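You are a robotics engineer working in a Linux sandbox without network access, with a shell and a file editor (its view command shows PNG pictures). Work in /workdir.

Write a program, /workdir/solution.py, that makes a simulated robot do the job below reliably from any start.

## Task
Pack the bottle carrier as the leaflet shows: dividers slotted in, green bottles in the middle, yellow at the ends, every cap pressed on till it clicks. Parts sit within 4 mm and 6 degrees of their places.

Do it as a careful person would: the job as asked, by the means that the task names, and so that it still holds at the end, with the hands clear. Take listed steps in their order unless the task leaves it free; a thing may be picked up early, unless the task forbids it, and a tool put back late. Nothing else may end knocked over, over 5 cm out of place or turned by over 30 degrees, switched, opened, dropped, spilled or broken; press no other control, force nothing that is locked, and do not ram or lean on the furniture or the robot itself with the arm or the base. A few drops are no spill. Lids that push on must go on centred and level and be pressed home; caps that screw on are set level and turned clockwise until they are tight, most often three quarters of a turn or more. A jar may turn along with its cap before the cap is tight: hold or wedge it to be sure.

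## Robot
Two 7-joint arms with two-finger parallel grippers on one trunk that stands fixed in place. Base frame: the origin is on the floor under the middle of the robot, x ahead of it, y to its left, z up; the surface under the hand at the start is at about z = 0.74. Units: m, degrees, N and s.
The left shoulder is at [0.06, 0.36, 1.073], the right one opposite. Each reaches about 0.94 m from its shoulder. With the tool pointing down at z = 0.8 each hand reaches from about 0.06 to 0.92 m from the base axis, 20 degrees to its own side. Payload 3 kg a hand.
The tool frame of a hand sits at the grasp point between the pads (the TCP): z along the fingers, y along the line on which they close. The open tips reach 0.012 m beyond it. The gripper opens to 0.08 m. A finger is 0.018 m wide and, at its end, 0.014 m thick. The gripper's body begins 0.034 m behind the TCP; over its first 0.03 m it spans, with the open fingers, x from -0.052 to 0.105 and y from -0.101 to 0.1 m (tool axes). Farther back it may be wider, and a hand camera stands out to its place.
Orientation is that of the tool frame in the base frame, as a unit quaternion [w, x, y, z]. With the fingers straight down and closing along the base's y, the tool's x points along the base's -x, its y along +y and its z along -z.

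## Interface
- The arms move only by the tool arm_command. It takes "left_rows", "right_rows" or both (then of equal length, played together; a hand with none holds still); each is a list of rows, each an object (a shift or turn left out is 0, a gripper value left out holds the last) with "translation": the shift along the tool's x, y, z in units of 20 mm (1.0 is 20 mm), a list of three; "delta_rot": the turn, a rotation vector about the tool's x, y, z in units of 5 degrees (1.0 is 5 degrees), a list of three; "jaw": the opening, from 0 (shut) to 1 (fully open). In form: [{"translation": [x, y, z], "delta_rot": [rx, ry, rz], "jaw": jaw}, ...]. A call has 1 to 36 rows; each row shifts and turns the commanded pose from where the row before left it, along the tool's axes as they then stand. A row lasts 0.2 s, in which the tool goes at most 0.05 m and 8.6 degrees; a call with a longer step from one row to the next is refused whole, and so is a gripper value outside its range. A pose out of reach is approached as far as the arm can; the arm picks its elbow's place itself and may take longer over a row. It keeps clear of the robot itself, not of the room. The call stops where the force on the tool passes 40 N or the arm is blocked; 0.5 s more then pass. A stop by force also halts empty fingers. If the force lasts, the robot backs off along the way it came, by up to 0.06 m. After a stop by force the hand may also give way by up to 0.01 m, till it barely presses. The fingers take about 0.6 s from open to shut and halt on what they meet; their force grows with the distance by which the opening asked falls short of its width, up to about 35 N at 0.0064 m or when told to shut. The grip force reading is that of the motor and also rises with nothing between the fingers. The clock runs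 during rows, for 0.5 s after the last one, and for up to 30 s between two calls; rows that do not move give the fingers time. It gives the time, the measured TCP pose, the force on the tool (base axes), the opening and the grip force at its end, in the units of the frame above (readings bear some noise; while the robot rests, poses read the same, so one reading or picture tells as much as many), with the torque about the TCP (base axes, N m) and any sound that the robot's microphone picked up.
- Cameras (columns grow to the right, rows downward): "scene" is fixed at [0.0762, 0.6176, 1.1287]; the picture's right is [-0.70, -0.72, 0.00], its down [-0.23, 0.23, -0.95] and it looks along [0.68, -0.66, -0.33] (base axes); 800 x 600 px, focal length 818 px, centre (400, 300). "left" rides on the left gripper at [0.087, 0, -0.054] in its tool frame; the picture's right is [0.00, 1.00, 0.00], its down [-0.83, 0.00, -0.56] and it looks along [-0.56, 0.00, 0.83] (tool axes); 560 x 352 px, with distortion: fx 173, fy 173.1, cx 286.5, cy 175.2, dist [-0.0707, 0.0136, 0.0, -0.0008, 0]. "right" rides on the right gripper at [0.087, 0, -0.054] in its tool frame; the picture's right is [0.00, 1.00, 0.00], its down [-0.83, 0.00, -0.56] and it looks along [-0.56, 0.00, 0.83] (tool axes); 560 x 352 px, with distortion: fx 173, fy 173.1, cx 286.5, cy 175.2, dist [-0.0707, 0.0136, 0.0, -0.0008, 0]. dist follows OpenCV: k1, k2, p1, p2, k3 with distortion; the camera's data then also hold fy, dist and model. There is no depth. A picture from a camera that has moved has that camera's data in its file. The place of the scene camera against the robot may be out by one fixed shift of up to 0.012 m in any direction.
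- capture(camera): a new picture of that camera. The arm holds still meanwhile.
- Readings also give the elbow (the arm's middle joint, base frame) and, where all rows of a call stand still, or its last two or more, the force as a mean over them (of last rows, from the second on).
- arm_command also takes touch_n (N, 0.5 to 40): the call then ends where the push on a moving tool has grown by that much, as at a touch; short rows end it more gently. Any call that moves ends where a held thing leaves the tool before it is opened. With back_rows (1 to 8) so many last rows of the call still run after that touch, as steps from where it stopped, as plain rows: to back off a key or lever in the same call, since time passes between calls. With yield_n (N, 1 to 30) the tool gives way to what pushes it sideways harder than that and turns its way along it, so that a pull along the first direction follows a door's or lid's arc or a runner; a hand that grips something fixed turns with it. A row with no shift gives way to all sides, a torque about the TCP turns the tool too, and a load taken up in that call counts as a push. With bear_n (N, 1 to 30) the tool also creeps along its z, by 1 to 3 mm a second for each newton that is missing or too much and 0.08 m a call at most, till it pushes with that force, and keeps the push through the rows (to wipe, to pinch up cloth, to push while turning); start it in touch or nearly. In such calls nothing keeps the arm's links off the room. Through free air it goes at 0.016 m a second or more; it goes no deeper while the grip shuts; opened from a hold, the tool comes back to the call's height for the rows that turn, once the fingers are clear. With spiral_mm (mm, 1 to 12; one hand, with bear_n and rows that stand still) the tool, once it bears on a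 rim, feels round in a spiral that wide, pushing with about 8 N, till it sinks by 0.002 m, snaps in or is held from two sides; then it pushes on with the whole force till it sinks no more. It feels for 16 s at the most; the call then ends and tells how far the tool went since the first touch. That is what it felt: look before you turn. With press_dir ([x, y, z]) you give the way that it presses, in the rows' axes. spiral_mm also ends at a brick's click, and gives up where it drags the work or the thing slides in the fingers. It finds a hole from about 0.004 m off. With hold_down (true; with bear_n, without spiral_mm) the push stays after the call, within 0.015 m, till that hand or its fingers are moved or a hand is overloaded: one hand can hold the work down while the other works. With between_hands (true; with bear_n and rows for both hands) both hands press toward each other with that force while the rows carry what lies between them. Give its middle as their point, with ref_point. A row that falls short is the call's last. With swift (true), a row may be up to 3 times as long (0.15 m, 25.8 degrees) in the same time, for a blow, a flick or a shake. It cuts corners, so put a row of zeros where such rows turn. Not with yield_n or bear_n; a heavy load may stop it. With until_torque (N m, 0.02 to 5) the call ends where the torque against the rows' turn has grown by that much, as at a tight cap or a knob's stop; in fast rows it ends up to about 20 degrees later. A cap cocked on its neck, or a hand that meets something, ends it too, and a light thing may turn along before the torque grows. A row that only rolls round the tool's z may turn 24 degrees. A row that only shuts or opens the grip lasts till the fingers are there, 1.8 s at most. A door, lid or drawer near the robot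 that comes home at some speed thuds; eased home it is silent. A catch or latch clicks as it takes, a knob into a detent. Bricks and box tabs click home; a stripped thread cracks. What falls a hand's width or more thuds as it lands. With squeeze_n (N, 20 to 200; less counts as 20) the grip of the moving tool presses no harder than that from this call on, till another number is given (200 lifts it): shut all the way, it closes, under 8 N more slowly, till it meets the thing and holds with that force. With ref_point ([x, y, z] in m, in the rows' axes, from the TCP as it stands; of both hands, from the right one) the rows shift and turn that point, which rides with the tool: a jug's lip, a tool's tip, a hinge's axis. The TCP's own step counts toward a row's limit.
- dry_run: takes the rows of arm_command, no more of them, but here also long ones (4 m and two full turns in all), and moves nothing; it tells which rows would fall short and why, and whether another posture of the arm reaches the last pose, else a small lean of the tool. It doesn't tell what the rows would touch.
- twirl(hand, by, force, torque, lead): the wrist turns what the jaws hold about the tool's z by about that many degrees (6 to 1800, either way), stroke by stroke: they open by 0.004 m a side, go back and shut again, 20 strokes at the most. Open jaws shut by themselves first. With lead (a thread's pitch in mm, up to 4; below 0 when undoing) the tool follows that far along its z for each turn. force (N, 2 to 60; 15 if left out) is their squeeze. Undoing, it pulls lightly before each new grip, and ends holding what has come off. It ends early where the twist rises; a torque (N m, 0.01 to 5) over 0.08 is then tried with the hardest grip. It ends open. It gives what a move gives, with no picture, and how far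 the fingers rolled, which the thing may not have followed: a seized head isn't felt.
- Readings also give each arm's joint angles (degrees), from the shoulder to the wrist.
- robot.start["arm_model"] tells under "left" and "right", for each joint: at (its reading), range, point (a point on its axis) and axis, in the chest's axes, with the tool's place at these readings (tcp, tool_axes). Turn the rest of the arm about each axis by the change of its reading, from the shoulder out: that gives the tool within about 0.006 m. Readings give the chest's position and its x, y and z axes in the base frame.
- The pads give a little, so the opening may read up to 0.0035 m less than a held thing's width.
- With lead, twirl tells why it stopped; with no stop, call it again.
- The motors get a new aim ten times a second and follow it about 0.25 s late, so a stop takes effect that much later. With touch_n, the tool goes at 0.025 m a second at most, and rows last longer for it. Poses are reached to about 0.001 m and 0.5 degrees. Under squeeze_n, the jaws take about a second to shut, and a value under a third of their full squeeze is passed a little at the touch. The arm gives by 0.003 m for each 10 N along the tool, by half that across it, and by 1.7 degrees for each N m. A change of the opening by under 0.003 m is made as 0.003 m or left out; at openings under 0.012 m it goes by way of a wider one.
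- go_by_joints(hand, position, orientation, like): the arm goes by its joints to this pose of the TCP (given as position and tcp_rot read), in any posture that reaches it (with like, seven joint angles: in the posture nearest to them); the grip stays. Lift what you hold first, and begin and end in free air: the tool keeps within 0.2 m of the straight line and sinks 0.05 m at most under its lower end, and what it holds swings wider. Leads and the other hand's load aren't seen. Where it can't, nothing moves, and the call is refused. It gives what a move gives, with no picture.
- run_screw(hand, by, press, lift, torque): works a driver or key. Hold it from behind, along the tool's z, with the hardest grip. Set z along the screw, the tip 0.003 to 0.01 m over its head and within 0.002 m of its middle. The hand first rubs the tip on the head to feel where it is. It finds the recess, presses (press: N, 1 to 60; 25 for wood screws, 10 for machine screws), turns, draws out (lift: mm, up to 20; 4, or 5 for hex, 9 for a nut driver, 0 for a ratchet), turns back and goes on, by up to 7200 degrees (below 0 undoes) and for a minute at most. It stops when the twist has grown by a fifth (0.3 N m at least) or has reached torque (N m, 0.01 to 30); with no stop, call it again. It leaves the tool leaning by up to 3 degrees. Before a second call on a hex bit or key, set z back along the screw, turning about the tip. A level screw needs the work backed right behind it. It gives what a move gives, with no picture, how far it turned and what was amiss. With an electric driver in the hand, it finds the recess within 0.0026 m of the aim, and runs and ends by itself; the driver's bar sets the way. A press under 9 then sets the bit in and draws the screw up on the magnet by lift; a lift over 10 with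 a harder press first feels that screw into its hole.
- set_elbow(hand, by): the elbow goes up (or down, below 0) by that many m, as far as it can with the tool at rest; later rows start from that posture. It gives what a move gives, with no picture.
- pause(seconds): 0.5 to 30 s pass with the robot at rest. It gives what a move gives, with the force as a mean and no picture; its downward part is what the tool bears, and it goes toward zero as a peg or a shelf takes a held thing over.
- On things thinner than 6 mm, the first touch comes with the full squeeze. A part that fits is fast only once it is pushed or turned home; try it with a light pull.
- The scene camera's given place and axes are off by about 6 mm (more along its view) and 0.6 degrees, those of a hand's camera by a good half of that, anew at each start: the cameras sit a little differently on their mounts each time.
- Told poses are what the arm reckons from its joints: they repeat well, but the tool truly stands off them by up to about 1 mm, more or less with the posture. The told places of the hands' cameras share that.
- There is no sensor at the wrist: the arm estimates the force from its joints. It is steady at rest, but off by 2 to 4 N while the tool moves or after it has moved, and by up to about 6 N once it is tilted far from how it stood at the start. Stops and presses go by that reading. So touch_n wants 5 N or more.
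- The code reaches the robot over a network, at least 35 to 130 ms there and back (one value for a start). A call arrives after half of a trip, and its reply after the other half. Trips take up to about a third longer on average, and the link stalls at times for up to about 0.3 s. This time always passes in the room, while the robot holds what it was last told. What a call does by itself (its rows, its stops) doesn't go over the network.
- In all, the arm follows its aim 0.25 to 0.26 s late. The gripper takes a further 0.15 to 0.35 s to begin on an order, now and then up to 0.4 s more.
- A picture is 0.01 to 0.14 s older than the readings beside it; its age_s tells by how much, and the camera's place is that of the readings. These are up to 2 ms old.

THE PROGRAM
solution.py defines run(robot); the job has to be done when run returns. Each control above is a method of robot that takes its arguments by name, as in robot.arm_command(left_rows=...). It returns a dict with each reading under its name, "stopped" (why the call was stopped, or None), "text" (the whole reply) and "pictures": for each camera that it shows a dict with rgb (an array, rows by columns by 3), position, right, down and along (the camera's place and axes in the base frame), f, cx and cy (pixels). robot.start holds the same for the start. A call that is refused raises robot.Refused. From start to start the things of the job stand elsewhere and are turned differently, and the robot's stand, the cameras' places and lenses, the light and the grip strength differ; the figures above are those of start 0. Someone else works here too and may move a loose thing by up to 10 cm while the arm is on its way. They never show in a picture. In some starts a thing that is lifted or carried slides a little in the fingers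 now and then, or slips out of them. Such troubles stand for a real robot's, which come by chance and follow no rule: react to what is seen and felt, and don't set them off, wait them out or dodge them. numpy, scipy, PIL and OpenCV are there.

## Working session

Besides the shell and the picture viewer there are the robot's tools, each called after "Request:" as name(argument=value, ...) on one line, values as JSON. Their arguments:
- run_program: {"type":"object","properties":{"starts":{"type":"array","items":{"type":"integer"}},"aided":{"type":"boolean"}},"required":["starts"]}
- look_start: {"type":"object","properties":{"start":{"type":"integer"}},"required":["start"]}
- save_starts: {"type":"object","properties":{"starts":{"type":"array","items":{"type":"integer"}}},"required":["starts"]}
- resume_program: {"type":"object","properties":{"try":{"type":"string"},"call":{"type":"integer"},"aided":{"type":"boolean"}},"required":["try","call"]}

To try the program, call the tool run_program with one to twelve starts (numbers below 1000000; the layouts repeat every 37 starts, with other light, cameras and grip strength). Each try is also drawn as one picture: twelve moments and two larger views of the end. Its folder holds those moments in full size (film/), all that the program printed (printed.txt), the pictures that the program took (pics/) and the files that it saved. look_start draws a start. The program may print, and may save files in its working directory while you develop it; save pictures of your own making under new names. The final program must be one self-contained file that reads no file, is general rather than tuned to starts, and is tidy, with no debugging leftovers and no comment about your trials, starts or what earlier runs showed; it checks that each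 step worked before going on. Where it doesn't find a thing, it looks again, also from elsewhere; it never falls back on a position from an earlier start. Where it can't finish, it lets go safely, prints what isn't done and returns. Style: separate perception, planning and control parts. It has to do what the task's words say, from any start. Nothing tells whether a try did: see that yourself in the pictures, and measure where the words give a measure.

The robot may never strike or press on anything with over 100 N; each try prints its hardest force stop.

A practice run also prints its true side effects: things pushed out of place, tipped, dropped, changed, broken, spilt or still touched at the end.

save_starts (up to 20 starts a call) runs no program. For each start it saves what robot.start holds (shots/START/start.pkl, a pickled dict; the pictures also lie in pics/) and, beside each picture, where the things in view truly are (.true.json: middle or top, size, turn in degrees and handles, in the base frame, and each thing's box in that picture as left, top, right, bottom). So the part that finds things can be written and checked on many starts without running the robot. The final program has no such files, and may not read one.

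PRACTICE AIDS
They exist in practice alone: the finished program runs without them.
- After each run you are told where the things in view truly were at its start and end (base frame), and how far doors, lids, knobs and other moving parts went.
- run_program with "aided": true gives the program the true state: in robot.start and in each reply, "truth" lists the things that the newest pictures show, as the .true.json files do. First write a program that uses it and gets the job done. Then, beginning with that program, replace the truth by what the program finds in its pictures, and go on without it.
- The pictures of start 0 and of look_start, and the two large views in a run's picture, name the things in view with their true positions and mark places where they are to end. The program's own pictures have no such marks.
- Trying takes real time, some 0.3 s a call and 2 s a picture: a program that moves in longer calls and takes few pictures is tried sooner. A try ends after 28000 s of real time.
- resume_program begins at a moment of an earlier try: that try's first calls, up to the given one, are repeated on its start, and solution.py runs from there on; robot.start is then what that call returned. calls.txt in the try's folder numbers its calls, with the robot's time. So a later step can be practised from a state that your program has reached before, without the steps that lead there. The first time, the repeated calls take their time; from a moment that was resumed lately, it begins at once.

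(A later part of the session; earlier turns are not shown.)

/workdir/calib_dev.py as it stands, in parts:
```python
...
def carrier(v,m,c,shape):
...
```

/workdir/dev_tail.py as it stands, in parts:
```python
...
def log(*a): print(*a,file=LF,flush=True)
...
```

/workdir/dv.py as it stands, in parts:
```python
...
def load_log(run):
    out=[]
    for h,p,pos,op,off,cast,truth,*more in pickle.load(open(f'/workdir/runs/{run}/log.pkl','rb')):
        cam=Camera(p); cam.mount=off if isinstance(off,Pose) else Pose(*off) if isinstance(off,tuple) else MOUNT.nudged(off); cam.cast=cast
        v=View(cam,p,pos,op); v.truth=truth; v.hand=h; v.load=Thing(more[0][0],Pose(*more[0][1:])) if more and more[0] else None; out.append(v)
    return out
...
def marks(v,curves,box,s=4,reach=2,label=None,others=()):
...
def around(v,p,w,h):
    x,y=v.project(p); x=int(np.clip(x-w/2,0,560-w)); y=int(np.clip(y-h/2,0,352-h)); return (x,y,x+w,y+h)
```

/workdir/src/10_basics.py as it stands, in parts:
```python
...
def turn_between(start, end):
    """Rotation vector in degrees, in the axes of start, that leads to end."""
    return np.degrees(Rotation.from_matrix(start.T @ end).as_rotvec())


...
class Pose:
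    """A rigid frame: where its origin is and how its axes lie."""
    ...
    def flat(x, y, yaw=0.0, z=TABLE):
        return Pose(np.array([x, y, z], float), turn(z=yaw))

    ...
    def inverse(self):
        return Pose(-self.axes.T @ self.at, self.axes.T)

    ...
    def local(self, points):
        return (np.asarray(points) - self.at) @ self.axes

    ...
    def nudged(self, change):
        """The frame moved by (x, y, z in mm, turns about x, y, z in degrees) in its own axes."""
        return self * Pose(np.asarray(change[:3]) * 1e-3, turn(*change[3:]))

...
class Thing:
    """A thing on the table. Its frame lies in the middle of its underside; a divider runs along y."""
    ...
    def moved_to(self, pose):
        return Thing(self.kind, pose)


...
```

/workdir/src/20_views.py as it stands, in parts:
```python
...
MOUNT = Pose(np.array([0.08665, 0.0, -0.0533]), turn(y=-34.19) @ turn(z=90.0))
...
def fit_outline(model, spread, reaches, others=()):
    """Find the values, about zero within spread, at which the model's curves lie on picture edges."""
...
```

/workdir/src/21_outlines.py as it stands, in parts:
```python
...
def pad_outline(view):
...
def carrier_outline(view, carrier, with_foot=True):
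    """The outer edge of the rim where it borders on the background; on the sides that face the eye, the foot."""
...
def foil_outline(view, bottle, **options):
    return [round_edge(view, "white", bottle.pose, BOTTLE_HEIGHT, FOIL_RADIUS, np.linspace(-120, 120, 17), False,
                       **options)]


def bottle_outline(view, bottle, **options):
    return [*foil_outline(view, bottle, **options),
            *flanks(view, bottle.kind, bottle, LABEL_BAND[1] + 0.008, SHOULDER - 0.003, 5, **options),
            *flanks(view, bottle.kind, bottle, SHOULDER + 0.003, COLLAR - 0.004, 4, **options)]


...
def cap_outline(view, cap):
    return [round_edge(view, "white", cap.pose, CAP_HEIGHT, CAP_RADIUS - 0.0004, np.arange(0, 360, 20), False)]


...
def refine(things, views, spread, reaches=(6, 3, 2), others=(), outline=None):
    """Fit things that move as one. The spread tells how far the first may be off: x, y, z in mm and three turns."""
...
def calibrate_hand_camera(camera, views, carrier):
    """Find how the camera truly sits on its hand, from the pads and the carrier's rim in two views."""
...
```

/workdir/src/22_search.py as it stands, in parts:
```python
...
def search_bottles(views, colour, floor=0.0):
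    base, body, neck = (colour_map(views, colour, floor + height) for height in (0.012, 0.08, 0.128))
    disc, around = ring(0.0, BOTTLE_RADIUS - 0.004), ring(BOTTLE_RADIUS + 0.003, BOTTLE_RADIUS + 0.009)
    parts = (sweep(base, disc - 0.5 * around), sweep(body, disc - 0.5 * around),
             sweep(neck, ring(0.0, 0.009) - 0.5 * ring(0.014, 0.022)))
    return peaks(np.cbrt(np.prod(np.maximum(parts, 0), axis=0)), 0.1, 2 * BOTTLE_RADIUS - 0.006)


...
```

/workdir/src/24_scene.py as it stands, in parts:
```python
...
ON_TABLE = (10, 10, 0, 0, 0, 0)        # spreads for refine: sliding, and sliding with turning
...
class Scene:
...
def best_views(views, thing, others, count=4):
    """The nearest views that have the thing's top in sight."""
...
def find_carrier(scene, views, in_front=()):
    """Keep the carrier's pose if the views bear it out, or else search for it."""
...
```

View /workdir/tmp/a.png

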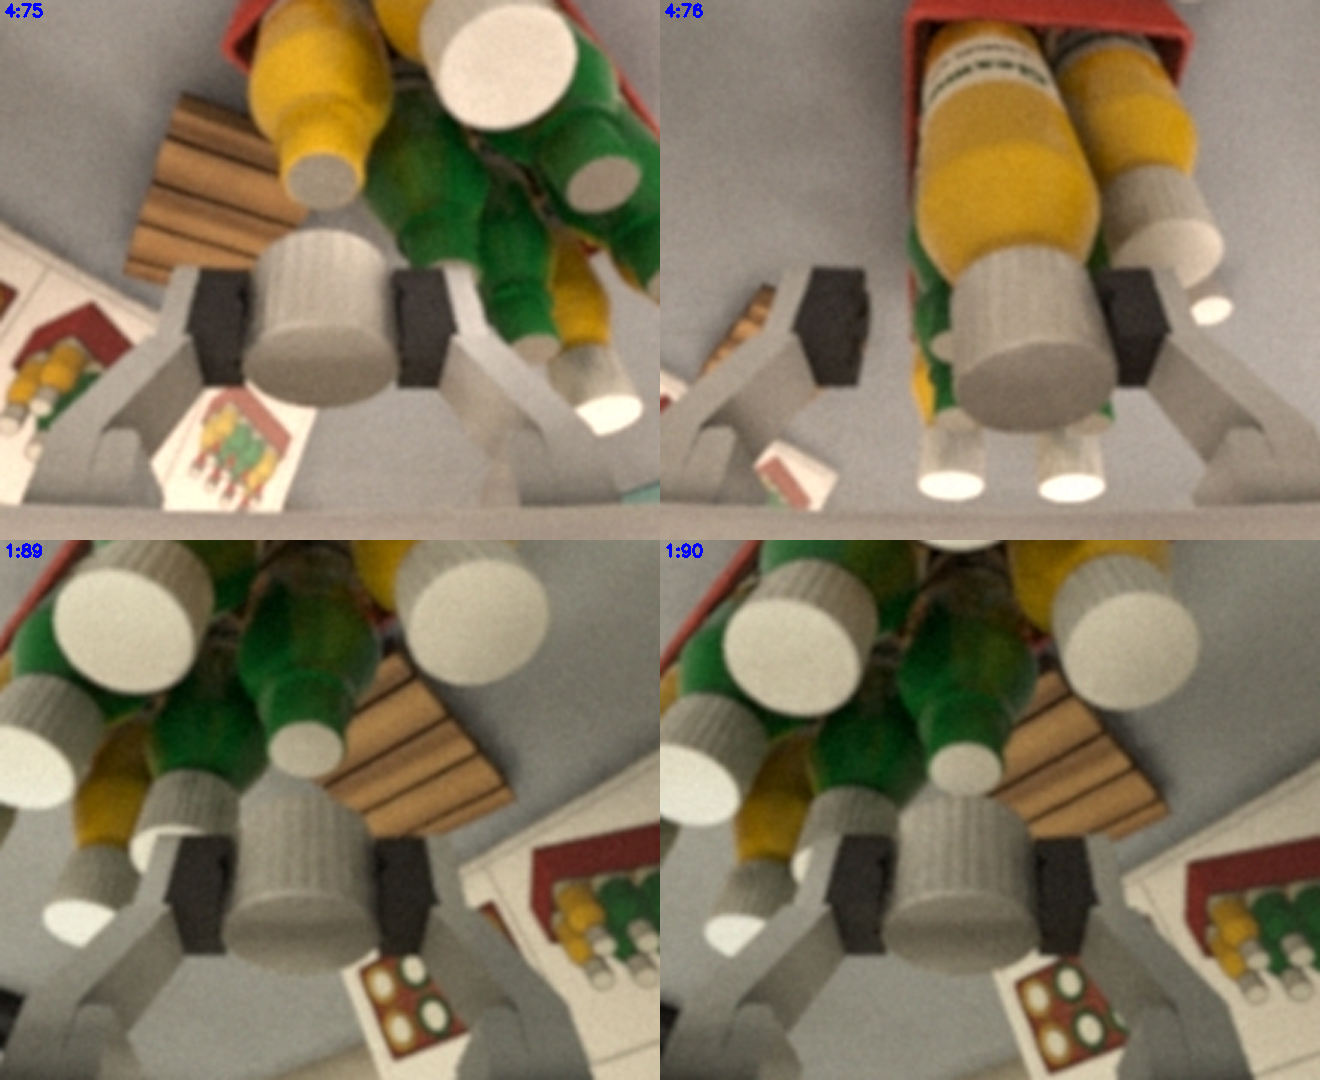

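```bash
cd /workdir && for f in runs/019_* runs/020_*; do echo -n "$f F=$(grep 'grip cap' $f/log.txt | tail -1 | awk '{print $NF}') press-left: "; grep "push 30" $f/log.txt | awk '{printf "%s ",$4}'; echo -n " | first: "; grep -A0 "push 7" $f/log.txt | awk '$4>8{n++} END{print n+0, "misses"}'; done; python - <<'E'
import re,glob,numpy as np
for f in sorted(glob.glob('/workdir/runs/0[12][09]_*/log.txt')):
    for l in open(f):
        m=re.search(r'look (\d+).*held\[(\d+)\] true-believed \[(.*?)\] tilt (\S+)',l)
        if m:
            v=np.array(m[3].split(),float)
            if np.abs(v).max()>2.4 or float(m[4])>2: print(f[14:-8],m[1],'thing',m[2],v,'tilt',m[4])
E
grep -h -B3 "^!!.*slipped" runs/020_*/log.txt | cut -c1-230 | grep -v "^--" | grep -v locate
```

```text
runs/019_start0 F=35.0 press-left: 0.3 0.1 0.3 0.4 0.4 0.4 0.0 -0.1  | first: 3 misses
runs/019_start3 F=29.6 press-left: 0.3 0.4 0.1 0.3 0.0 0.6 0.3 0.1  | first: 3 misses
runs/019_start5 F=41.2 press-left: 0.2 0.2 0.3 0.2 0.2 0.1 0.4 0.3  | first: 2 misses
runs/019_start7 F=32.2 press-left: 0.0 0.5 0.3 0.4 0.1 -0.0 0.3 0.4  | first: 4 misses
runs/020_start1 F=43.1 press-left: 0.1 0.5 0.6 -0.4 0.1 -0.0 0.6 -2.8  | first: 6 misses
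runs/020_start10 F=42.5 press-left: 0.8 -0.4 -0.3 0.7 -0.7 0.7 0.6 -0.7  | first: 4 misses
runs/020_start11 F=38.5 press-left: 1.1 0.5 0.3 0.5 -0.1 0.0 -0.1 0.3  | first: 3 misses
runs/020_start12 F=31.8 press-left: -0.6 -0.1 -0.2  | first: 1 misses
runs/020_start13 F= press-left:  | first: 2 misses
runs/020_start14 F=44.1 press-left: 0.0 -1.3 -0.2 0.3 -0.4 -1.0 -1.2 -0.1  | first: 0 misses
runs/020_start15 F=28.0 press-left: -0.0 1.3 -0.6 -0.2 -0.5 0.7 0.2 -0.5  | first: 6 misses
runs/020_start2 F= press-left:  | first: 0 misses
runs/020_start4 F=23.0 press-left: -0.8 0.3 -9.7 -3.3 -1.7 -0.2  | first: 4 misses
runs/020_start6 F=36.9 press-left: -0.0 -0.1 0.2 -0.4 0.2 -0.1 0.3 -0.3  | first: 0 misses
runs/020_start8 F=39.4 press-left: -0.6 -0.1 -0.4 -0.2 0.4 -0.1 -0.4 0.5  | first: 7 misses
runs/020_start9 F= press-left:  | first: 0 misses
019_start0 69 thing 5 [ 0.2  0.2 -0.2] tilt 10
019_start0 70 thing 5 [0.2 0.2 0.1] tilt 10
020_start1 25 thing 0 [23.2  0.1 -0.2] tilt 1
020_start1 60 thing 11 [ 0.4 -0.5 -0. ] tilt 8
020_start1 61 thing 11 [-0.4 -0.4 -0.4] tilt 8
020_start1 90 thing 12 [ 3.6  0.3 -2.4] tilt 1
020_start10 30 thing 2 [17.2 -0.2  1.6] tilt 1
020_start10 42 thing 4 [-6.1 -0.7 -0.5] tilt 5
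020_start11 22 thing 0 [ 3.3  0.5 -0.6] tilt 1
020_start11 32 thing 2 [-0.2  0.7 -2.1] tilt 3
020_start11 54 thing 9 [-0.2  0.   3.1] tilt 0
020_start11 65 thing 8 [ 0.8 -0.1  0.6] tilt 10
020_start11 66 thing 8 [0.1 0.3 1.4] tilt 10
020_start12 32 thing 2 [-1.5 -0.3 -3.3] tilt 4
020_start13 56 thing 11 [-0.2 -1.1 -0.2] tilt 8
020_start13 57 thing 11 [ 0.2 -1.6  0. ] tilt 8
020_start4 36 thing 1 [ 0.   0.4 -1.4] tilt 3
020_start4 38 thing 1 [ 0.6 -0.3 -2.3] tilt 4
020_start4 40 thing 1 [-0.2 -0.6 -1.8] tilt 4
020_start4 42 thing 1 [-0.5 -0.5 -1.9] tilt 4
    grip green w 0.0206 at [ 751.5 -103.2  876.8] F 41.7
    call 185 t=390.1 right {} at [ 752.  -102.9  946.3] F [-0.6  2.   0.7] w 0.0 ['stopped in row 5 (right hand): the held thing left the tool 
!! call 185 look 45 in take: the green bottle slipped out of the right hand
    grip green w 0.0204 at [ 682.2 -208.4  877.2] F 38.7
    call 175 t=344.1 right {} at [ 683.  -208.5  929.4] F [-1.9 -2.   0.5] w 0.0 ['stopped in row 4 (right hand): the held thing left the tool 
!! call 175 look 42 in take: the green bottle slipped out of the right hand
    grip yellow w 0.0204 at [ 783.8 -272.4  876.7] F 31.4
    call 215 t=457.2 right {} at [ 783.2 -272.4  931.2] F [0.1 0.4 0.2] w 0.0 ['stopped in row 4 (right hand): the held thing left the tool 
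!! call 215 look 50 in take: the yellow bottle slipped out of the right hand
    grip cap w 0.0286 at [609.4 265.3 755.6] F 31.8
    call 350 t=717.9 left {} at [609.8 264.5 924.4] F [-0.1 -1.3 -0.9] w 0.0 ['heard: thud', 'stopped in row 13 (left hand): the held thing left the tool thud
!! call 350 look 81 in take: the cap slipped out of the left hand
    grip green w 0.0204 at [566.6  97.9 877.3] F 28.0
    call 159 t=334.7 left {} at [566.4  98.5 937.2] F [-0.7 -1.2  1.4] w 0.0 ['stopped in row 5 (left hand): the held thing left the tool 
!! call 159 look 40 in take: the green bottle slipped out of the left hand
    grip long w 0.003 at [774.1 -22.8 795.6] F 23.5
    call 54 t=109.0 right {} at [774.1 -23.1 848.1] F [-1.8  1.3  0.2] w 0.0 ['stopped in row 4 (right hand): the held thing left the tool 
!! call 54 look 19 in take: the long divider slipped out of the right hand
```

```bash
cd /workdir && echo == 9; grep -n -B12 -A1 '^!! call 221' runs/020_start9/log.txt | cut -c1-330; grep "read_scene" runs/020_start9/log.txt | cut -c1-260; echo == 13;  grep -B8 '^!! call 264' runs/020_start13/log.txt | cut -c1-330; echo == 15; grep -B5 '^!! call 436' runs/020_start15/log.txt | cut -c1-200; echo == slides; grep -A6 "look 25 call" runs/020_start1/log.txt | cut -c1-200; grep -A6 "look 30 call" runs/020_start10/log.txt | cut -c1-200;  grep -A4 "look 42 call" runs/020_start10/log.txt | cut -c1-200
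```

```text
== 9
161-  look 59 call 209 right [ 616.4  -22.6 1042.7] yaw 44 held[9] true-believed [ 0.9  0.2 -0.2] tilt 1 (0.3)
162-    carrier_in sup 0.94 n 30 weak 0.88 v [ 1.6 -2.8 -0.6] [645.  -1.] -1.4
163-    measure_held green sup 0.81 n 43 weak 0.44 v [ 0.3  0.8  1.4 -0.6] change(tool) [-0.5  0.7 -1.4] turn [ 0.  -0.6  0. ] true-est [ 0.  -0.7 -1.3] dyaw 31.1
164-    call 212 t=429.7 right {'touch_n': 7.0} at [618.3 -25.3 880.8] F [ 0.   0.5 -0.1] w 0.0205 ["stopped in row 18 (right hand): touch 
165-    push 7.0 left -0.5 side [0.5 0.8]
166-take [call 214] opt(0.8,1,yaw 180,lean 20) green[873.6 266.2]
167-  look 60 call 217 left [872.4 264.5 923.2] yaw 180
168-      moved [9] refill bottle [616. -23. 975.]->[617. -26. 813.] tilt 0 yaw 166.0
169-    locate green True sup 0.85 n 23 weak 0.76 v [0.8 0.1] true-est [-0.4 -0.4 -0.5] dyaw -18.0
170-    grip green w 0.0199 at [874.  265.1 876.8] F 43.4
171-insert [call 220] left seat:green[26. 26.]
172-    call 221 t=452.1 left {} at [ 781.1  156.9 1040.8] F [-0.4  1.7 -3.5] w 0.0199 ['left hand out of reach, approached as far as the arm can: row 13 (row 13: the arm is stretched; short by 0.004 m and 3.0 degrees)'] 
173:!! call 221 look 60 in insert: the left arm was stopped: out of reach
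174-insert [call 221] left seat:green[26. 26.]
    read_scene missing ['green'] carrier [641.8  -0. ] rack [783.7  49.3] -2.5 g[665. 198.] g[ 826.3 -167.9] g[ 657.1 -283.4] y[763.8 190.7] y[ 762.5 -289.8] y[ 686.8 -212.7] y[676.3 286.1] c[654.1 366.9] c[ 506.  -190.3] c[ 526.4 -297. ] c[468.6 -20. ] c[520.
    read_scene missing ['green'] carrier [641.9  -0.1] rack [782.8  49.7] -1.4 g[664.9 198.2] g[873.5 266.7] g[ 825.5 -168. ] y[763.8 191.1] y[676.5 287. ] y[ 762.7 -290.2] y[ 686.5 -212.9] c[654.5 367.4] c[459.5 223.5] c[466.6 -19.1] c[492.2  86.4] c[ 589.6 -
    read_scene missing [] carrier [641.6   0.2] rack [783.5  49.6] -2.2 g[665.1 198.2] g[ 826.2 -168.3] g[873.6 266.2] g[ 657.1 -283.6] y[763.8 190.8] y[ 762.7 -290.3] y[ 687.1 -213.1] y[676.5 286. ] c[654.2 367.2] c[ 505.8 -190.2] c[ 526.3 -296.9] c[469.  -20
== 13
    push 7.0 left 0.0 side [-1.  -0.7]
take [call 257] opt(0.9,1,yaw 180,lean 20) yellow[843.7 103.9]
  look 58 call 260 left [841.9 102.4 923.7] yaw 180
      moved [11] refill bottle [ 691. -197. 1012.]->[ 633. -130.  813.] tilt 0 yaw -85.0
    locate yellow True sup 0.78 n 21 weak 0.65 v [0.5 1.2] true-est [-0.3 -1.2 -0.5] dyaw 42.0
    grip yellow w 0.0254 at [843.7 103.9 876.8] F 32.8
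insert [call 263] left seat:yellow[-26.  78.]
    call 264 t=555.1 left {} at [ 754.    73.2 1040.5] F [-0.5  0.3 -1.2] w 0.02 ['left hand out of reach, approached as far as the arm can: row 13 (row 13: the arm is stretched; short by 0.006 m and 8.0 degrees)'] 
!! call 264 look 58 in insert: the left arm was stopped: out of reach
== 15
  look 96 call 435 right [ 669.4 -247.3 1080. ] yaw 0 held[13] true-believed [-0.9  0.3 -0.3] tilt 0 (0.3)
    carrier_in sup 0.15 n 14 weak 0.00 v [  7.2 -14.4  -0.2] None
    carrier_in sup 0.71 n 46 weak 0.20 v [ 4.2 -0.6 -2. ] [ 625.2 -100.4] -0.0
    measure_held cap sup 0.91 n 43 weak 0.80 v [ 1.1 -0.3  0.   0.4] change(tool) [-1.1 -0.3 -0. ] turn [0.  0.4 0. ] 
    locate_neck sup 0.47 n 8 weak 0.47 v [0.4 5.8] None
!! call 436 look 96 in put_cap_on: the neck of a bottle is not seen
== slides
  look 25 call 82 right [562.  -42.1 902.1] yaw 89 held[0] true-believed [23.2  0.1 -0.2] tilt 1 (0.4)
    carrier_in sup 0.95 n 59 weak 0.79 v [ 0.3 -0.2  0. ] [562.4 -20.4] -0.6
  look 26 call 84 left [390.1  32.6 963.6] yaw -17
    carrier_in sup 1.00 n 64 weak 1.00 v [-0.5 -0.1  0.3] [561.9 -20.5] -0.3
    measure_held long sup 0.32 n 11 weak 0.29 v [-0.   4.7  3.5 -8. ] change(tool) [23.5 -0.1  0.6] turn [0.2 0.  0. ] true-est [0.1 0.3 0.8] dyaw -0.7
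    measure_from_aside change(tool) [23.5 -0.1  0.6] turn [0.2 0.  0. ] true-est [-0.3  0.2  0.8] dyaw -0.4
    call 90 t=182.3 right {'touch_n': 7.0} at [562.2 -19.2 794. ] F [0.7 1.7 1.4] w 0.0031 ["stopped in row 18 (right hand): touch 
  look 30 call 103 left [568.5  30.1 900.1] yaw 0 held[2] true-believed [17.2 -0.2  1.6] tilt 1 (0.1)
    carrier_in sup 1.00 n 62 weak 1.00 v [-0.1  0.2  0.1] [602.5 -21. ] 0.2
  look 31 call 105 right [ 551.7 -143.2  964.4] yaw 74
    carrier_in sup 0.98 n 56 weak 0.92 v [2.4 0.5 0.2] [604.9 -20.5] 0.5
    measure_held short sup 0.71 n 24 weak 0.30 v [  0.1  -1.7  17.7 -19. ] change(tool) [18.9  0.1  0.7] turn [ 0.8 -0.  -0. ] true-est [-0.8 -0.6 -0.9] dyaw 0.3
    measure_from_aside change(tool) [18.9  0.1  0.7] turn [ 0.8 -0.  -0. ] true-est [ 1.3 -0.2 -0.9] dyaw 0.5
    call 108 t=227.5 left {'touch_n': 7.0} at [586.8  30.3 793.9] F [-0.9 -0.1  0.3] w 0.003 ["stopped in row 18 (left hand): touch 
  look 42 call 162 left [ 667.5   27.3 1042.7] yaw -89 held[4] true-believed [-6.1 -0.7 -0.5] tilt 5 (0.2)
    carrier_in sup 1.00 n 40 weak 1.00 v [ 0.1 -0.8  0. ] [642.3   0.6] 0.8
    measure_held green sup 0.26 n 14 weak 0.00 v [ 0.9  0.4  5.5 -7.5] change(tool) [-12.    0.    1.1] turn [-0.  -4.3 -0. ] true-est [-0.8  0.9  1.2] dyaw 80.9
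    call 165 t=351.4 left {'touch_n': 7.0} at [667.4  28.1 881.6] F [-1.1 -0.2  0.3] w 0.0203 ["stopped in row 18 (left hand): touch 
    push 7.0 left -1.2 side [-0.6 -0.6]
```

```bash
cd /workdir && cat > t14.py <<'E'
from dv import *
V=load_log('020_start9')
for name,vs in (('first',V[6:14]),('more',V[6:22])):
    print(name)
    sc=Scene(); find_carrier(sc,vs)
    for pose,s in search_bottles(vs,'green')[:8]:
        t=Thing('green',pose); bv=best_views(vs,t,[sc.carrier])
        p,fit=refine([t],bv,ON_TABLE,(10,6,4,3),[sc.carrier])
        print(pose.xy*1e3,round(s,2),p.xy*1e3,round(fit.support,2),fit.count,[V.index(v) for v in bv])
t=Thing('green',Pose.flat(0.657,-0.284)); u=Thing('green',Pose.flat(0.874,0.266))
ims=[marks(v,bottle_outline(v,t),around(v,t.middle,110,110),3,3,V.index(v)) for v in best_views(V[6:22],t,[])]
ims2=[marks(v,bottle_outline(v,u),around(v,u.middle,110,110),3,3,V.index(v)) for v in best_views(V[6:14],u,[])]
cv2.imwrite('tmp/a.png',np.vstack([np.hstack(ims),np.hstack(ims2)]))
E
python t14.py
```

```text
first
[ 822. -166.] 0.54 [ 826.3  -167.91] 0.67 91 [11, 10, 6, 12]
[870. 257.] 0.51 [876.38 265.95] 0.43 60 [7, 6, 10, 11]
[ 654. -283.] 0.47 [ 657.12 -283.43] 0.49 65 [11, 12, 10, 6]
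[660. 185.] 0.44 [665.03 197.99] 0.76 93 [7, 6, 10, 8]
[666. 224.] 0.18 [668.64 224.67] 0.07 9 [7, 8, 6, 10]
[672. 101.] 0.11 [666.93  92.71] 0.08 10 [6, 7, 10, 11]
more
[ 822. -166.] 0.56 [ 825.53 -167.99] 0.74 101 [19, 11, 20, 10]
[870. 260.] 0.5 [873.48 266.72] 0.92 111 [15, 16, 7, 6]
[ 654. -283.] 0.5 [ 657.18 -285.2 ] 0.41 54 [20, 11, 21, 12]
[663. 191.] 0.39 [664.9  198.25] 0.95 108 [15, 7, 17, 6]
[672.  98.] 0.14 [661.69  93.71] 0.14 18 [15, 6, 7, 10]
```

View /workdir/tmp/a.png

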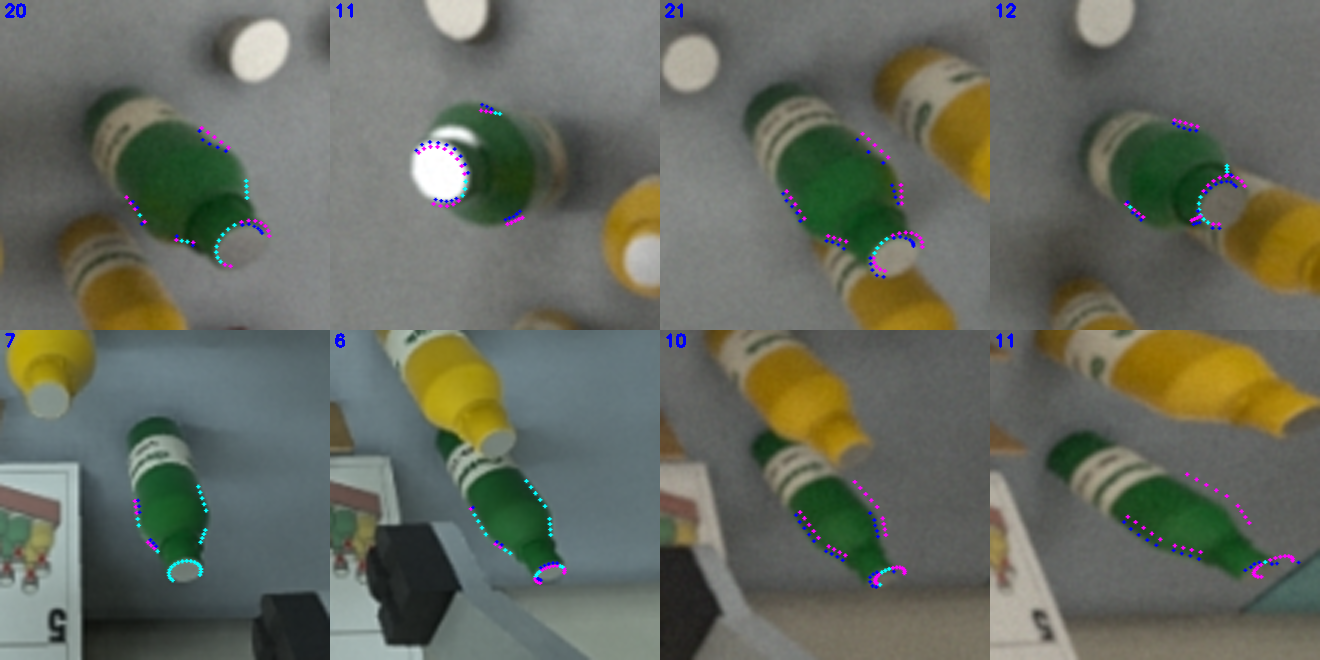

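```bash
cd /workdir && grep calibrate_hand runs/019_*/log.txt runs/020_*/log.txt | sed 's/runs.//; s/.log.txt: *calibrate_hand_camera//'; cat > t15.py <<'E'
from dv import *
V=load_log('020_start9')
sc=Scene(); find_carrier(sc,V[4:6])
ims=[marks(v,carrier_outline(v,sc.carrier,False)+pad_outline(v),(130,60,450,330),2,2,i) for i,v in enumerate(V[:6]) if i>=4]
cv2.imwrite('tmp/a.png',np.hstack(ims))
for v in V[2:6]: print(v.hand,{k:v.picture[k] for k in ('f','fy','cx','cy','dist')})
E
python t15.py
```

```text
019_start0 0.98 [ 2.   1.  -3.7  0.1  0.3  0.3  1.7  0.   0.3  2. ]
019_start0 1.00 [-1.1 -0.7 -2.8  0.1 -0.  -0.   1.2 -2.1  0.  -2. ]
019_start3 1.00 [-1.7 -2.   1.8  0.3 -0.2 -0.3 -0.3 -2.3 -0.5  1.8]
019_start3 1.00 [ 0.4  2.6 -5.6  0.2  0.2  0.3  0.3  1.2 -0.1 -2.2]
019_start5 1.00 [-1.7 -0.4  7.9 -0.1  0.1  0.1  2.2  0.1 -0.2  2.2]
019_start5 1.00 [ 2.8  0.8 -2.3  0.2  0.3  0.4 -3.1  4.4 -0.1 -1.9]
019_start7 0.99 [-0.2 -0.6 -3.   0.5 -0.1 -0.1 -0.9 -0.1  0.2 -1.8]
019_start7 0.99 [ 0.6  0.6  2.   0.1  0.   0.2  0.4  0.8  0.1 -2.1]
020_start1 1.00 [ 3.1 -1.4 -4.3  0.4 -0.  -0.3 -3.4  3.9  0.   1.9]
020_start1 1.00 [-5.6  0.   0.9  0.2 -0.1 -0.   3.4 -5.2 -0.1  1.6]
020_start10 0.99 [-0.8 -0.9 -1.9  0.1  0.1 -0.2 -0.1 -1.4 -0.5  2.1]
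020_start10 1.00 [ 0.9  1.1  2.7 -0.2  0.2  0.3  1.2  4.4 -0.1 -1.8]
020_start11 1.00 [-0.4  1.4 -0.1  0.4  0.1 -0.2 -0.2 -0.7  0.2  1.9]
020_start11 1.00 [-1.8 -1.1 -3.3  0.2 -0.1 -0.1  0.2 -3.5 -0.   2. ]
020_start12 1.00 [-1.8  0.5  3.3  0.3  0.   0.  -0.6 -2.  -0.6  1.9]
020_start12 0.99 [-3.5  0.2  3.   0.3 -0.2 -0.   2.3 -1.5 -0.9 -1.7]
020_start13 1.00 [ 2.   3.1 -6.7  0.1  0.  -0.1  1.2 -0.7  0.6  1.9]
020_start13 0.99 [-1.6  0.5  4.2  0.1 -0.3  0.   2.5 -0.1 -0.8  2.2]
020_start14 0.98 [-5.   1.3 -0.7 -0.  -0.2 -0.3  0.3 -7.  -0.9  2.1]
020_start14 1.00 [ 1.1 -0.9  1.1  0.3 -0.   0.2 -0.4 -1.2 -0.6 -1.8]
020_start15 1.00 [ 3.1  0.5  2.1  0.1  0.   0.   3.6 -0.5  1.7 -1.7]
020_start15 1.00 [-1.2 -1.9  1.6 -0.1  0.1  0.1 -0.9 -0.  -0.5  1.9]
020_start2 1.00 [-0.2  2.   1.2  0.3  0.1 -0.1  0.9 -3.3  0.7  2.1]
020_start2 1.00 [-2.8 -0.2  3.8 -0.4 -0.2 -0.1  5.6 -0.1  0.2 -1.7]
020_start4 1.00 [ 0.8 -1.7  1.1  0.2 -0.   0.3  0.1  0.7 -0.1 -1.7]
020_start4 1.00 [-0.6  3.3 -4.2  0.   0.  -0.1 -0.4  1.1 -0.1  2.1]
020_start6 0.99 [-3.4  0.8  3.1  0.1 -0.1  0.   0.4 -2.2 -0.5  2. ]
020_start6 0.98 [ 2.3  1.5  5.4 -0.1 -0.  -0.  -0.2  4.8 -0.4  1.8]
020_start8 1.00 [-1.3  0.7  1.8  0.1  0.3  0.4  0.4 -1.9 -0.9  2.5]
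020_start8 1.00 [ 4.4 -3.4  6.7  0.4  0.3  0.4 -2.8  1.7 -0.7 -1.8]
020_start9 1.00 [ 2.2  3.3 -1.9  0.   0.   0.1  2.6 -2.  -0.9 -1.9]
020_start9 0.99 [ 0.6 -2.3 -2.   0.   0.   0.2 -0.4 -1.6  0.7  1.2]
left {'f': 173.0, 'fy': 173.1, 'cx': 286.5, 'cy': 175.2, 'dist': array([-0.07,  0.01,  0.  , -0.  ,  0.  ])}
left {'f': 173.0, 'fy': 173.1, 'cx': 286.5, 'cy': 175.2, 'dist': array([-0.07,  0.01,  0.  , -0.  ,  0.  ])}
right {'f': 173.0, 'fy': 173.1, 'cx': 286.5, 'cy': 175.2, 'dist': array([-0.07,  0.01,  0.  , -0.  ,  0.  ])}
right {'f': 173.0, 'fy': 173.1, 'cx': 286.5, 'cy': 175.2, 'dist': array([-0.07,  0.01,  0.  , -0.  ,  0.  ])}
```

View /workdir/tmp/a.png

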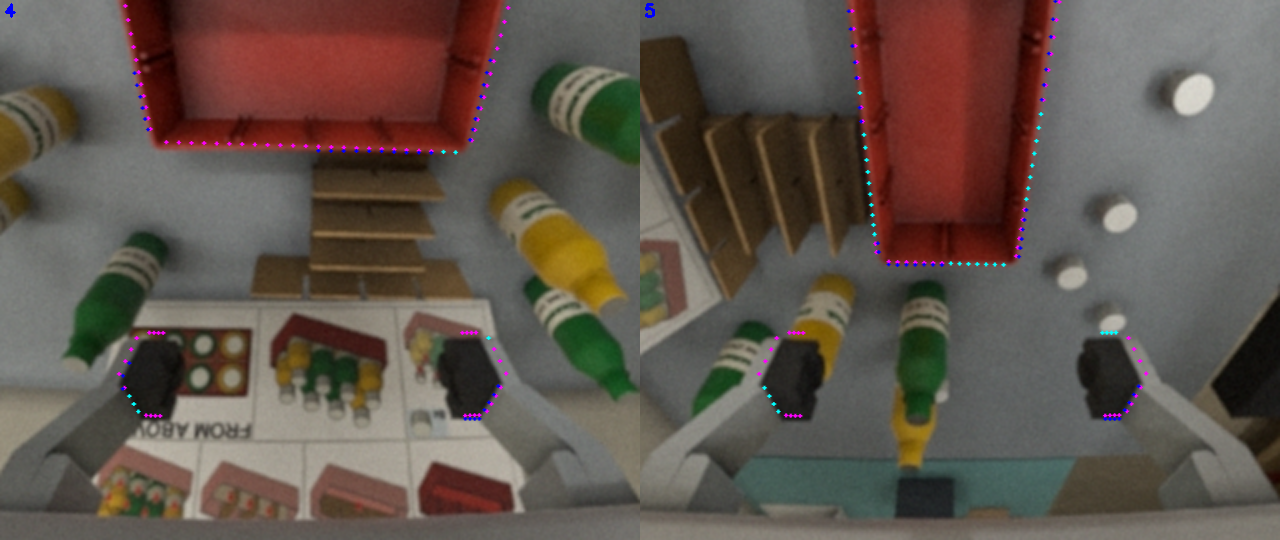

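```bash
cd /workdir && cat > t15.py <<'E'
from dv import *
V=load_log('020_start9')
sc=Scene(); find_carrier(sc,V[6:10]); print(sc.carrier.pose.at,sc.carrier.pose.yaw)
for i in (4,5,10,11,12,20): print(i,V[i].tool.at*1e3,V[i].tool.yaw,180-V[i].tool.tilt,V[i].opening,V[i].picture.get('age_s'),(MOUNT.inverse()*V[i].camera.mount).at*1e3, V[i].tool.local(V[i].picture['position'])*1e3)
def ov(v,i):
    B=[Thing('green' ,Pose.flat(*x['centre'][:2])) for x in v.truth if 'refill' in x['name']]
    return marks(v,carrier_outline(v,sc.carrier,False)+pad_outline(v)+[c for b in B for c in foil_outline(v,b)],(0,0,560,300),2,2,i)
cv2.imwrite('tmp/a.png',np.vstack([ov(V[10],10),ov(V[12],12)]))
E
python t15.py
```

```text
[ 0.64 -0.    0.74] 0.13782073520958757
4 [701.    0.9 968.8] 0.018654585715770135 0.22745809930779615 0.08 0.035 [0. 0. 0.] [ 86.09  -1.47 -53.4 ]
5 [641.3  19.3 959.6] 90.14691703539665 0.19927153133428988 0.08 0.033 [0. 0. 0.] [ 87.46  -0.5  -53.47]
10 [ 679.2  -29.3 1019.9] -0.0749537607834328 0.13295174368519724 0.08 0.028 [ 0.58 -2.3  -1.99] [ 85.88  -1.31 -52.97]
11 [ 739.8 -200.  1029.1] -0.11528804133742113 0.0804351879981482 0.08 0.03 [ 0.58 -2.3  -1.99] [ 85.87  -1.57 -53.18]
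12 [ 700.3 -399.9 1030.5] -0.010119877026051926 0.14928643074125603 0.08 0.044 [ 0.58 -2.3  -1.99] [ 86.18  -1.55 -53.2 ]
20 [ 760.3 -320.1  979.6] 69.85740199191174 0.22180850605198543 0.08 0.029 [ 0.58 -2.3  -1.99] [ 87.53  -0.95 -53.14]
```

View /workdir/tmp/a.png

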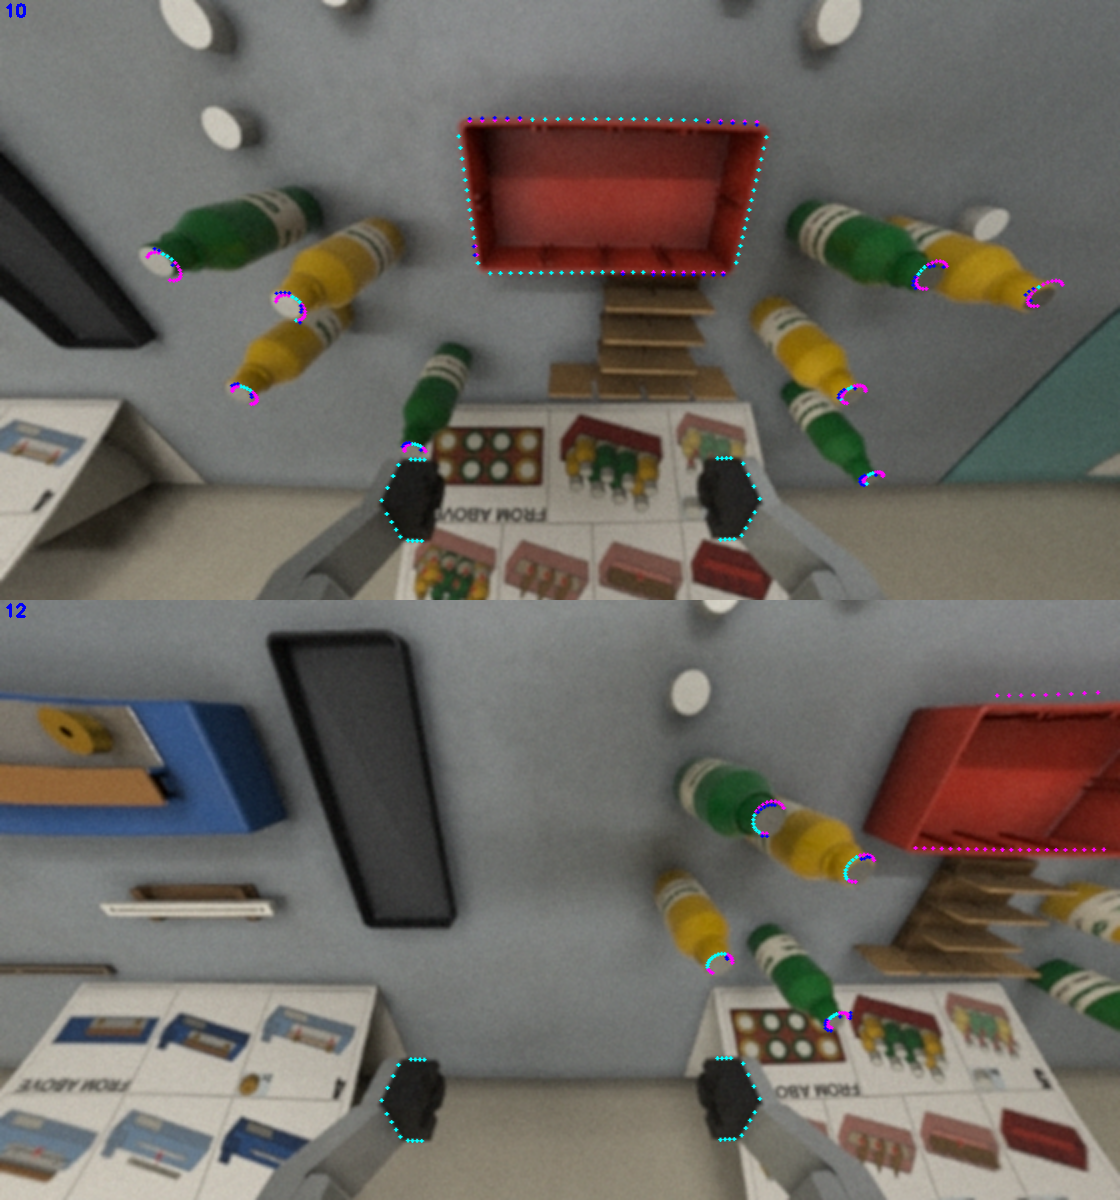

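```bash
cd /workdir && cat > t16.py <<'E'
from dv import *
import sys
np.set_printoptions(precision=2,suppress=True,linewidth=200)
for run in sys.argv[1:]:
    V=load_log(run)
    sc=Scene(); find_carrier(sc,V[6:14])
    T=V[6].truth
    things=[Thing('green' if 'refill' in x['name'] else 'cap',Pose.flat(*x['centre'][:2])) for x in T if 'bottle' in x['name']]
    for hand,vs in (('left',V[6:10]),('right',V[10:14])):
        cam=vs[0].camera; m0=cam.mount; P0=dict(vs[0].picture)
        for v in vs: v.camera=cam; v.picture=dict(v.picture); v.open_area
        def model(x):
            cam.mount=m0.nudged(x[:6])
            for v in vs:
                v.picture.update(f=P0['f']+x[6],fy=P0['fy']+x[6]+x[13],cx=P0['cx']+x[7],cy=P0['cy']+x[8],dist=np.array(P0['dist'])+np.array([x[9],x[10]*0.2,x[11],x[12],0])*1e-3)
            c=sc.carrier.moved_to(sc.carrier.pose.nudged([x[14],x[15],0,0,0,x[16]]))
            return [k for v in vs for k in carrier_outline(v,c,False)+pad_outline(v)+[q for t in things for q in (foil_outline(v,t) if t.kind=='green' else cap_outline(v,t))]]
        f0=fit_outline(model,[1e-3]*14+[2,2,1],(3,2),things)
        f1=fit_outline(model,[3,3,3,1,1,1]+[1e-3]*8+[2,2,1],(8,5,3,2),things)
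        f=fit_outline(model,[3,3,3,1,1,1,4,4,4,15,15,5,5,1,2,2,1],(8,8,5,3,2),things)
        print(run[4:],hand[0],P0['f'],P0['cx'],P0['dist'][0],P0['dist'][3],f'sup {f0.support:.2f} {f1.support:.2f} {f.support:.2f}','mount',f.values[:6],'f,cx,cy',f.values[6:9],'k',f.values[9:14])
E
python t16.py 020_start9 020_start8 020_start6 020_start14 019_start0 020_start10
```

```text
start9 l 173.0 286.5 -0.0707 -0.0008 sup 0.77 0.88 0.92 mount [ 0.09 -0.48  0.48 -0.18 -0.1   0.07] f,cx,cy [-0.82 -0.17 -0.39] k [-1.36  1.59  0.68 -0.57  0.34]
start9 r 173.0 286.5 -0.0707 -0.0008 sup 0.45 0.77 0.79 mount [-1.52  0.3  -0.11 -0.38  0.94 -0.51] f,cx,cy [0.28 1.16 1.42] k [ 2.12 -2.38  0.56  0.97  0.37]
start8 l 173.0 286.5 -0.0707 -0.0008 sup 0.62 0.88 0.90 mount [ 0.86  0.01  0.19  0.01 -0.47  0.26] f,cx,cy [-0.57 -0.34 -0.09] k [-0.72  1.21  0.82 -0.44  0.22]
start8 r 173.0 286.5 -0.0707 -0.0008 sup 0.73 0.84 0.84 mount [ 0.57 -0.14  0.48 -0.    0.02  0.12] f,cx,cy [-0.69  0.64 -0.37] k [ 0.2   0.4  -0.48  1.46  0.04]
start6 l 173.0 286.5 -0.0707 -0.0008 sup 0.86 0.87 0.88 mount [ 0.04 -0.02  0.3  -0.08 -0.09  0.02] f,cx,cy [-0.44 -0.16  0.1 ] k [ 0.05 -0.94 -0.17 -0.65  0.39]
start6 r 173.0 286.5 -0.0707 -0.0008 sup 0.67 0.80 0.84 mount [-0.16  0.06  0.63 -0.08  0.46 -0.17] f,cx,cy [-0.99  1.38  0.23] k [-0.47 -0.33 -0.6   1.21  0.42]
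start14 l 173.0 286.5 -0.0707 -0.0008 sup 0.85 0.90 0.92 mount [ 0.04 -0.31 -0.06  0.   -0.23  0.1 ] f,cx,cy [-0.18 -0.72 -0.64] k [-1.33  4.27  0.76 -0.62  0.53]
start14 r 173.0 286.5 -0.0707 -0.0008 sup 0.64 0.82 0.84 mount [ 0.47 -0.45  0.32  0.   -0.21  0.14] f,cx,cy [-0.27 -0.21 -0.93] k [-0.99  0.75 -0.4   0.1   0.17]
start0 l 173.0 286.5 -0.0707 -0.0008 sup 0.79 0.86 0.89 mount [-0.32 -0.2   0.46 -0.03  0.04  0.07] f,cx,cy [-0.79 -0.42 -0.28] k [ 0.37  0.08 -0.18 -0.38  0.13]
start0 r 173.0 286.5 -0.0707 -0.0008 sup 0.73 0.86 0.87 mount [ 0.   -0.43  0.44 -0.22  0.02 -0.06] f,cx,cy [-0.36  0.15 -0.16] k [ 0.55 -2.78 -0.25 -0.05 -0.  ]
start10 l 173.0 286.5 -0.0707 -0.0008 sup 0.78 0.92 0.94 mount [ 0.21 -0.42  0.27 -0.18  0.01 -0.03] f,cx,cy [-0.29  0.4  -0.32] k [-0.27  0.11  0.33  0.46  0.1 ]
start10 r 173.0 286.5 -0.0707 -0.0008 sup 0.83 0.86 0.86 mount [ 0.24  0.11  0.03  0.23 -0.02  0.08] f,cx,cy [-0.17 -0.05 -0.33] k [-1.76  1.02 -0.37  1.46 -0.16]
```

```bash
cd /workdir && cat > t17.py <<'E'
from dv import *
import sys
np.set_printoptions(precision=2,suppress=True,linewidth=200)
R=[]
for run in sys.argv[1:]:
    V=load_log(run)
    sc=Scene(); find_carrier(sc,V[6:14])
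    T=V[6].truth
    things=[Thing('green' if 'refill' in x['name'] else 'cap',Pose.flat(*x['centre'][:2])) for x in T if 'bottle' in x['name']]
    for hand,vs,cal in (('left',V[6:10],V[2:4]),('right',V[10:14],V[4:6])):
        cam=vs[0].camera; old=cam.mount
        for v in vs+cal: v.camera=cam
        def model(x):
            cam.mount=MOUNT.nudged(x[:6])
            c=sc.carrier.moved_to(sc.carrier.pose.nudged([x[6],x[7],0,0,0,x[8]]))
            return [k for v in vs+cal for k in carrier_outline(v,c,False)+pad_outline(v)+[q for t in things for q in (foil_outline(v,t) if t.kind=='green' else cap_outline(v,t))]]
        ref=fit_outline(model,[3,3,3,1,1,1,2,2,1],(14,10,6,3,2),things).values[:6]
        o=np.r_[MOUNT.local(old.at)*1e3,turn_between(MOUNT.axes,old.axes)]
        MOUNT_SPREAD=(3,3,3,0.6,0.6,0.6)
        t0=time.time(); pose,fit=calibrate_hand_camera(cam,cal+vs,sc.carrier)
        print(run[4:],hand[0],'ref',ref,'old',(o-ref)[3:],'new',(fit.values[:6]-ref),f'{fit.support:.2f} {time.time()-t0:.1f}s'); R.append([o-ref,fit.values[:6]-ref,ref])
R=np.array(R); print('rms old,new,ref\n',np.sqrt((R**2).mean(0)),'\nmean\n',R.mean(0))
E
python t17.py 020_start9 020_start8 020_start6 020_start14 019_start0 020_start10 020_start1 020_start4 020_start15
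```

```text
start9 l ref [ 2.49  2.73 -2.28 -0.25 -0.04  0.13] old [ 0.25  0.08 -0.07] new [-0.14  0.47  0.44  0.19  0.05  0.  ] 0.99 0.7s
start9 r ref [-1.06 -2.24 -1.8   0.07  0.63 -0.36] old [-0.03 -0.6   0.56] new [ 0.11  0.19 -0.23  0.09 -0.01  0.07] 0.96 0.7s
start8 l ref [-0.25  0.64  1.5   0.11 -0.09  0.71] old [-0.01  0.43 -0.3 ] new [-0.11  0.13  0.22  0.05  0.06  0.01] 0.99 0.7s
start8 r ref [ 4.9  -3.66  6.59  0.22  0.11  0.5 ] old [ 0.16  0.2  -0.14] new [ 0.12  0.22  0.18  0.11 -0.05  0.03] 0.99 0.7s
start6 l ref [-3.36  0.62  3.    0.01 -0.16  0.02] old [0.06 0.03 0.  ] new [-0.12  0.16  0.16  0.07  0.05 -0.01] 0.99 0.6s
start6 r ref [ 1.48  1.2   5.14 -0.19  0.23 -0.2 ] old [ 0.11 -0.25  0.19] new [ 0.12  0.3   0.25  0.11  0.02 -0.03] 0.99 0.7s
start14 l ref [-4.93  1.04 -1.01 -0.13 -0.22 -0.22] old [ 0.11  0.04 -0.11] new [-0.14  0.2   0.28  0.11  0.07 -0.04] 0.98 0.7s
start14 r ref [ 1.54 -1.31  1.06  0.07 -0.19  0.38] old [ 0.24  0.15 -0.18] new [ 0.17  0.4   0.14  0.21 -0.07 -0.01] 0.99 0.7s
start0 l ref [ 1.89  0.84 -3.8  -0.02  0.39  0.31] old [ 0.08 -0.1  -0.05] new [ 0.14  0.09  0.09  0.04 -0.09 -0.02] 0.99 0.7s
start0 r ref [-1.36 -1.18 -2.78 -0.15  0.06 -0.07] old [ 0.25 -0.08  0.05] new [ 0.2   0.36  0.02  0.18 -0.05  0.01] 0.99 0.8s
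start10 l ref [-0.55 -1.39 -2.07 -0.16 -0.06 -0.2 ] old [0.23 0.13 0.05] new [-0.18  0.34  0.15  0.16  0.09  0.01] 1.00 0.8s
start10 r ref [ 1.29  1.04  2.51 -0.23  0.12  0.44] old [-0.01  0.12 -0.09] new [-0.02  0.05  0.16 -0.01 -0.   -0.  ] 1.00 0.7s
start1 l ref [ 3.   -1.74 -4.32  0.24  0.04 -0.34] old [ 0.18 -0.05  0.08] new [-0.11  0.16  0.09  0.09  0.04  0.01] 0.99 0.7s
start1 r ref [-6.34 -0.13  0.82  0.15  0.24 -0.2 ] old [ 0.07 -0.32  0.18] new [ 0.19  0.22  0.09  0.1  -0.09  0.01] 1.00 0.7s
start4 l ref [ 1.34 -1.83  0.98  0.17 -0.2   0.54] old [ 0.01  0.18 -0.22] new [ 0.02  0.14  0.17  0.04 -0.01 -0.02] 1.00 0.7s
start4 r ref [-0.66  2.9  -4.43 -0.14  0.03 -0.09] old [ 0.16  0.01 -0.05] new [ 0.11  0.27  0.21  0.11 -0.02 -0.03] 0.99 0.7s
start15 l ref [ 3.51  0.54  2.1   0.2  -0.07  0.18] old [-0.05  0.11 -0.17] new [ 0.13 -0.18 -0.01 -0.11 -0.08 -0.05] 0.99 0.7s
start15 r ref [-1.51 -2.07  1.48 -0.25  0.24  0.  ] old [ 0.11 -0.13  0.09] new [ 0.06  0.33  0.1   0.18 -0.04 -0.06] 1.00 0.7s
rms old,new,ref
 [[0.6  0.3  0.18 0.14 0.22 0.19]
 [0.13 0.26 0.19 0.12 0.06 0.03]
 [2.84 1.75 3.08 0.17 0.23 0.33]] 
mean
 [[ 0.02  0.24  0.13  0.11 -0.   -0.01]
 [ 0.03  0.21  0.14  0.1  -0.01 -0.01]
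 [ 0.08 -0.22  0.15 -0.02  0.06  0.08]]
```

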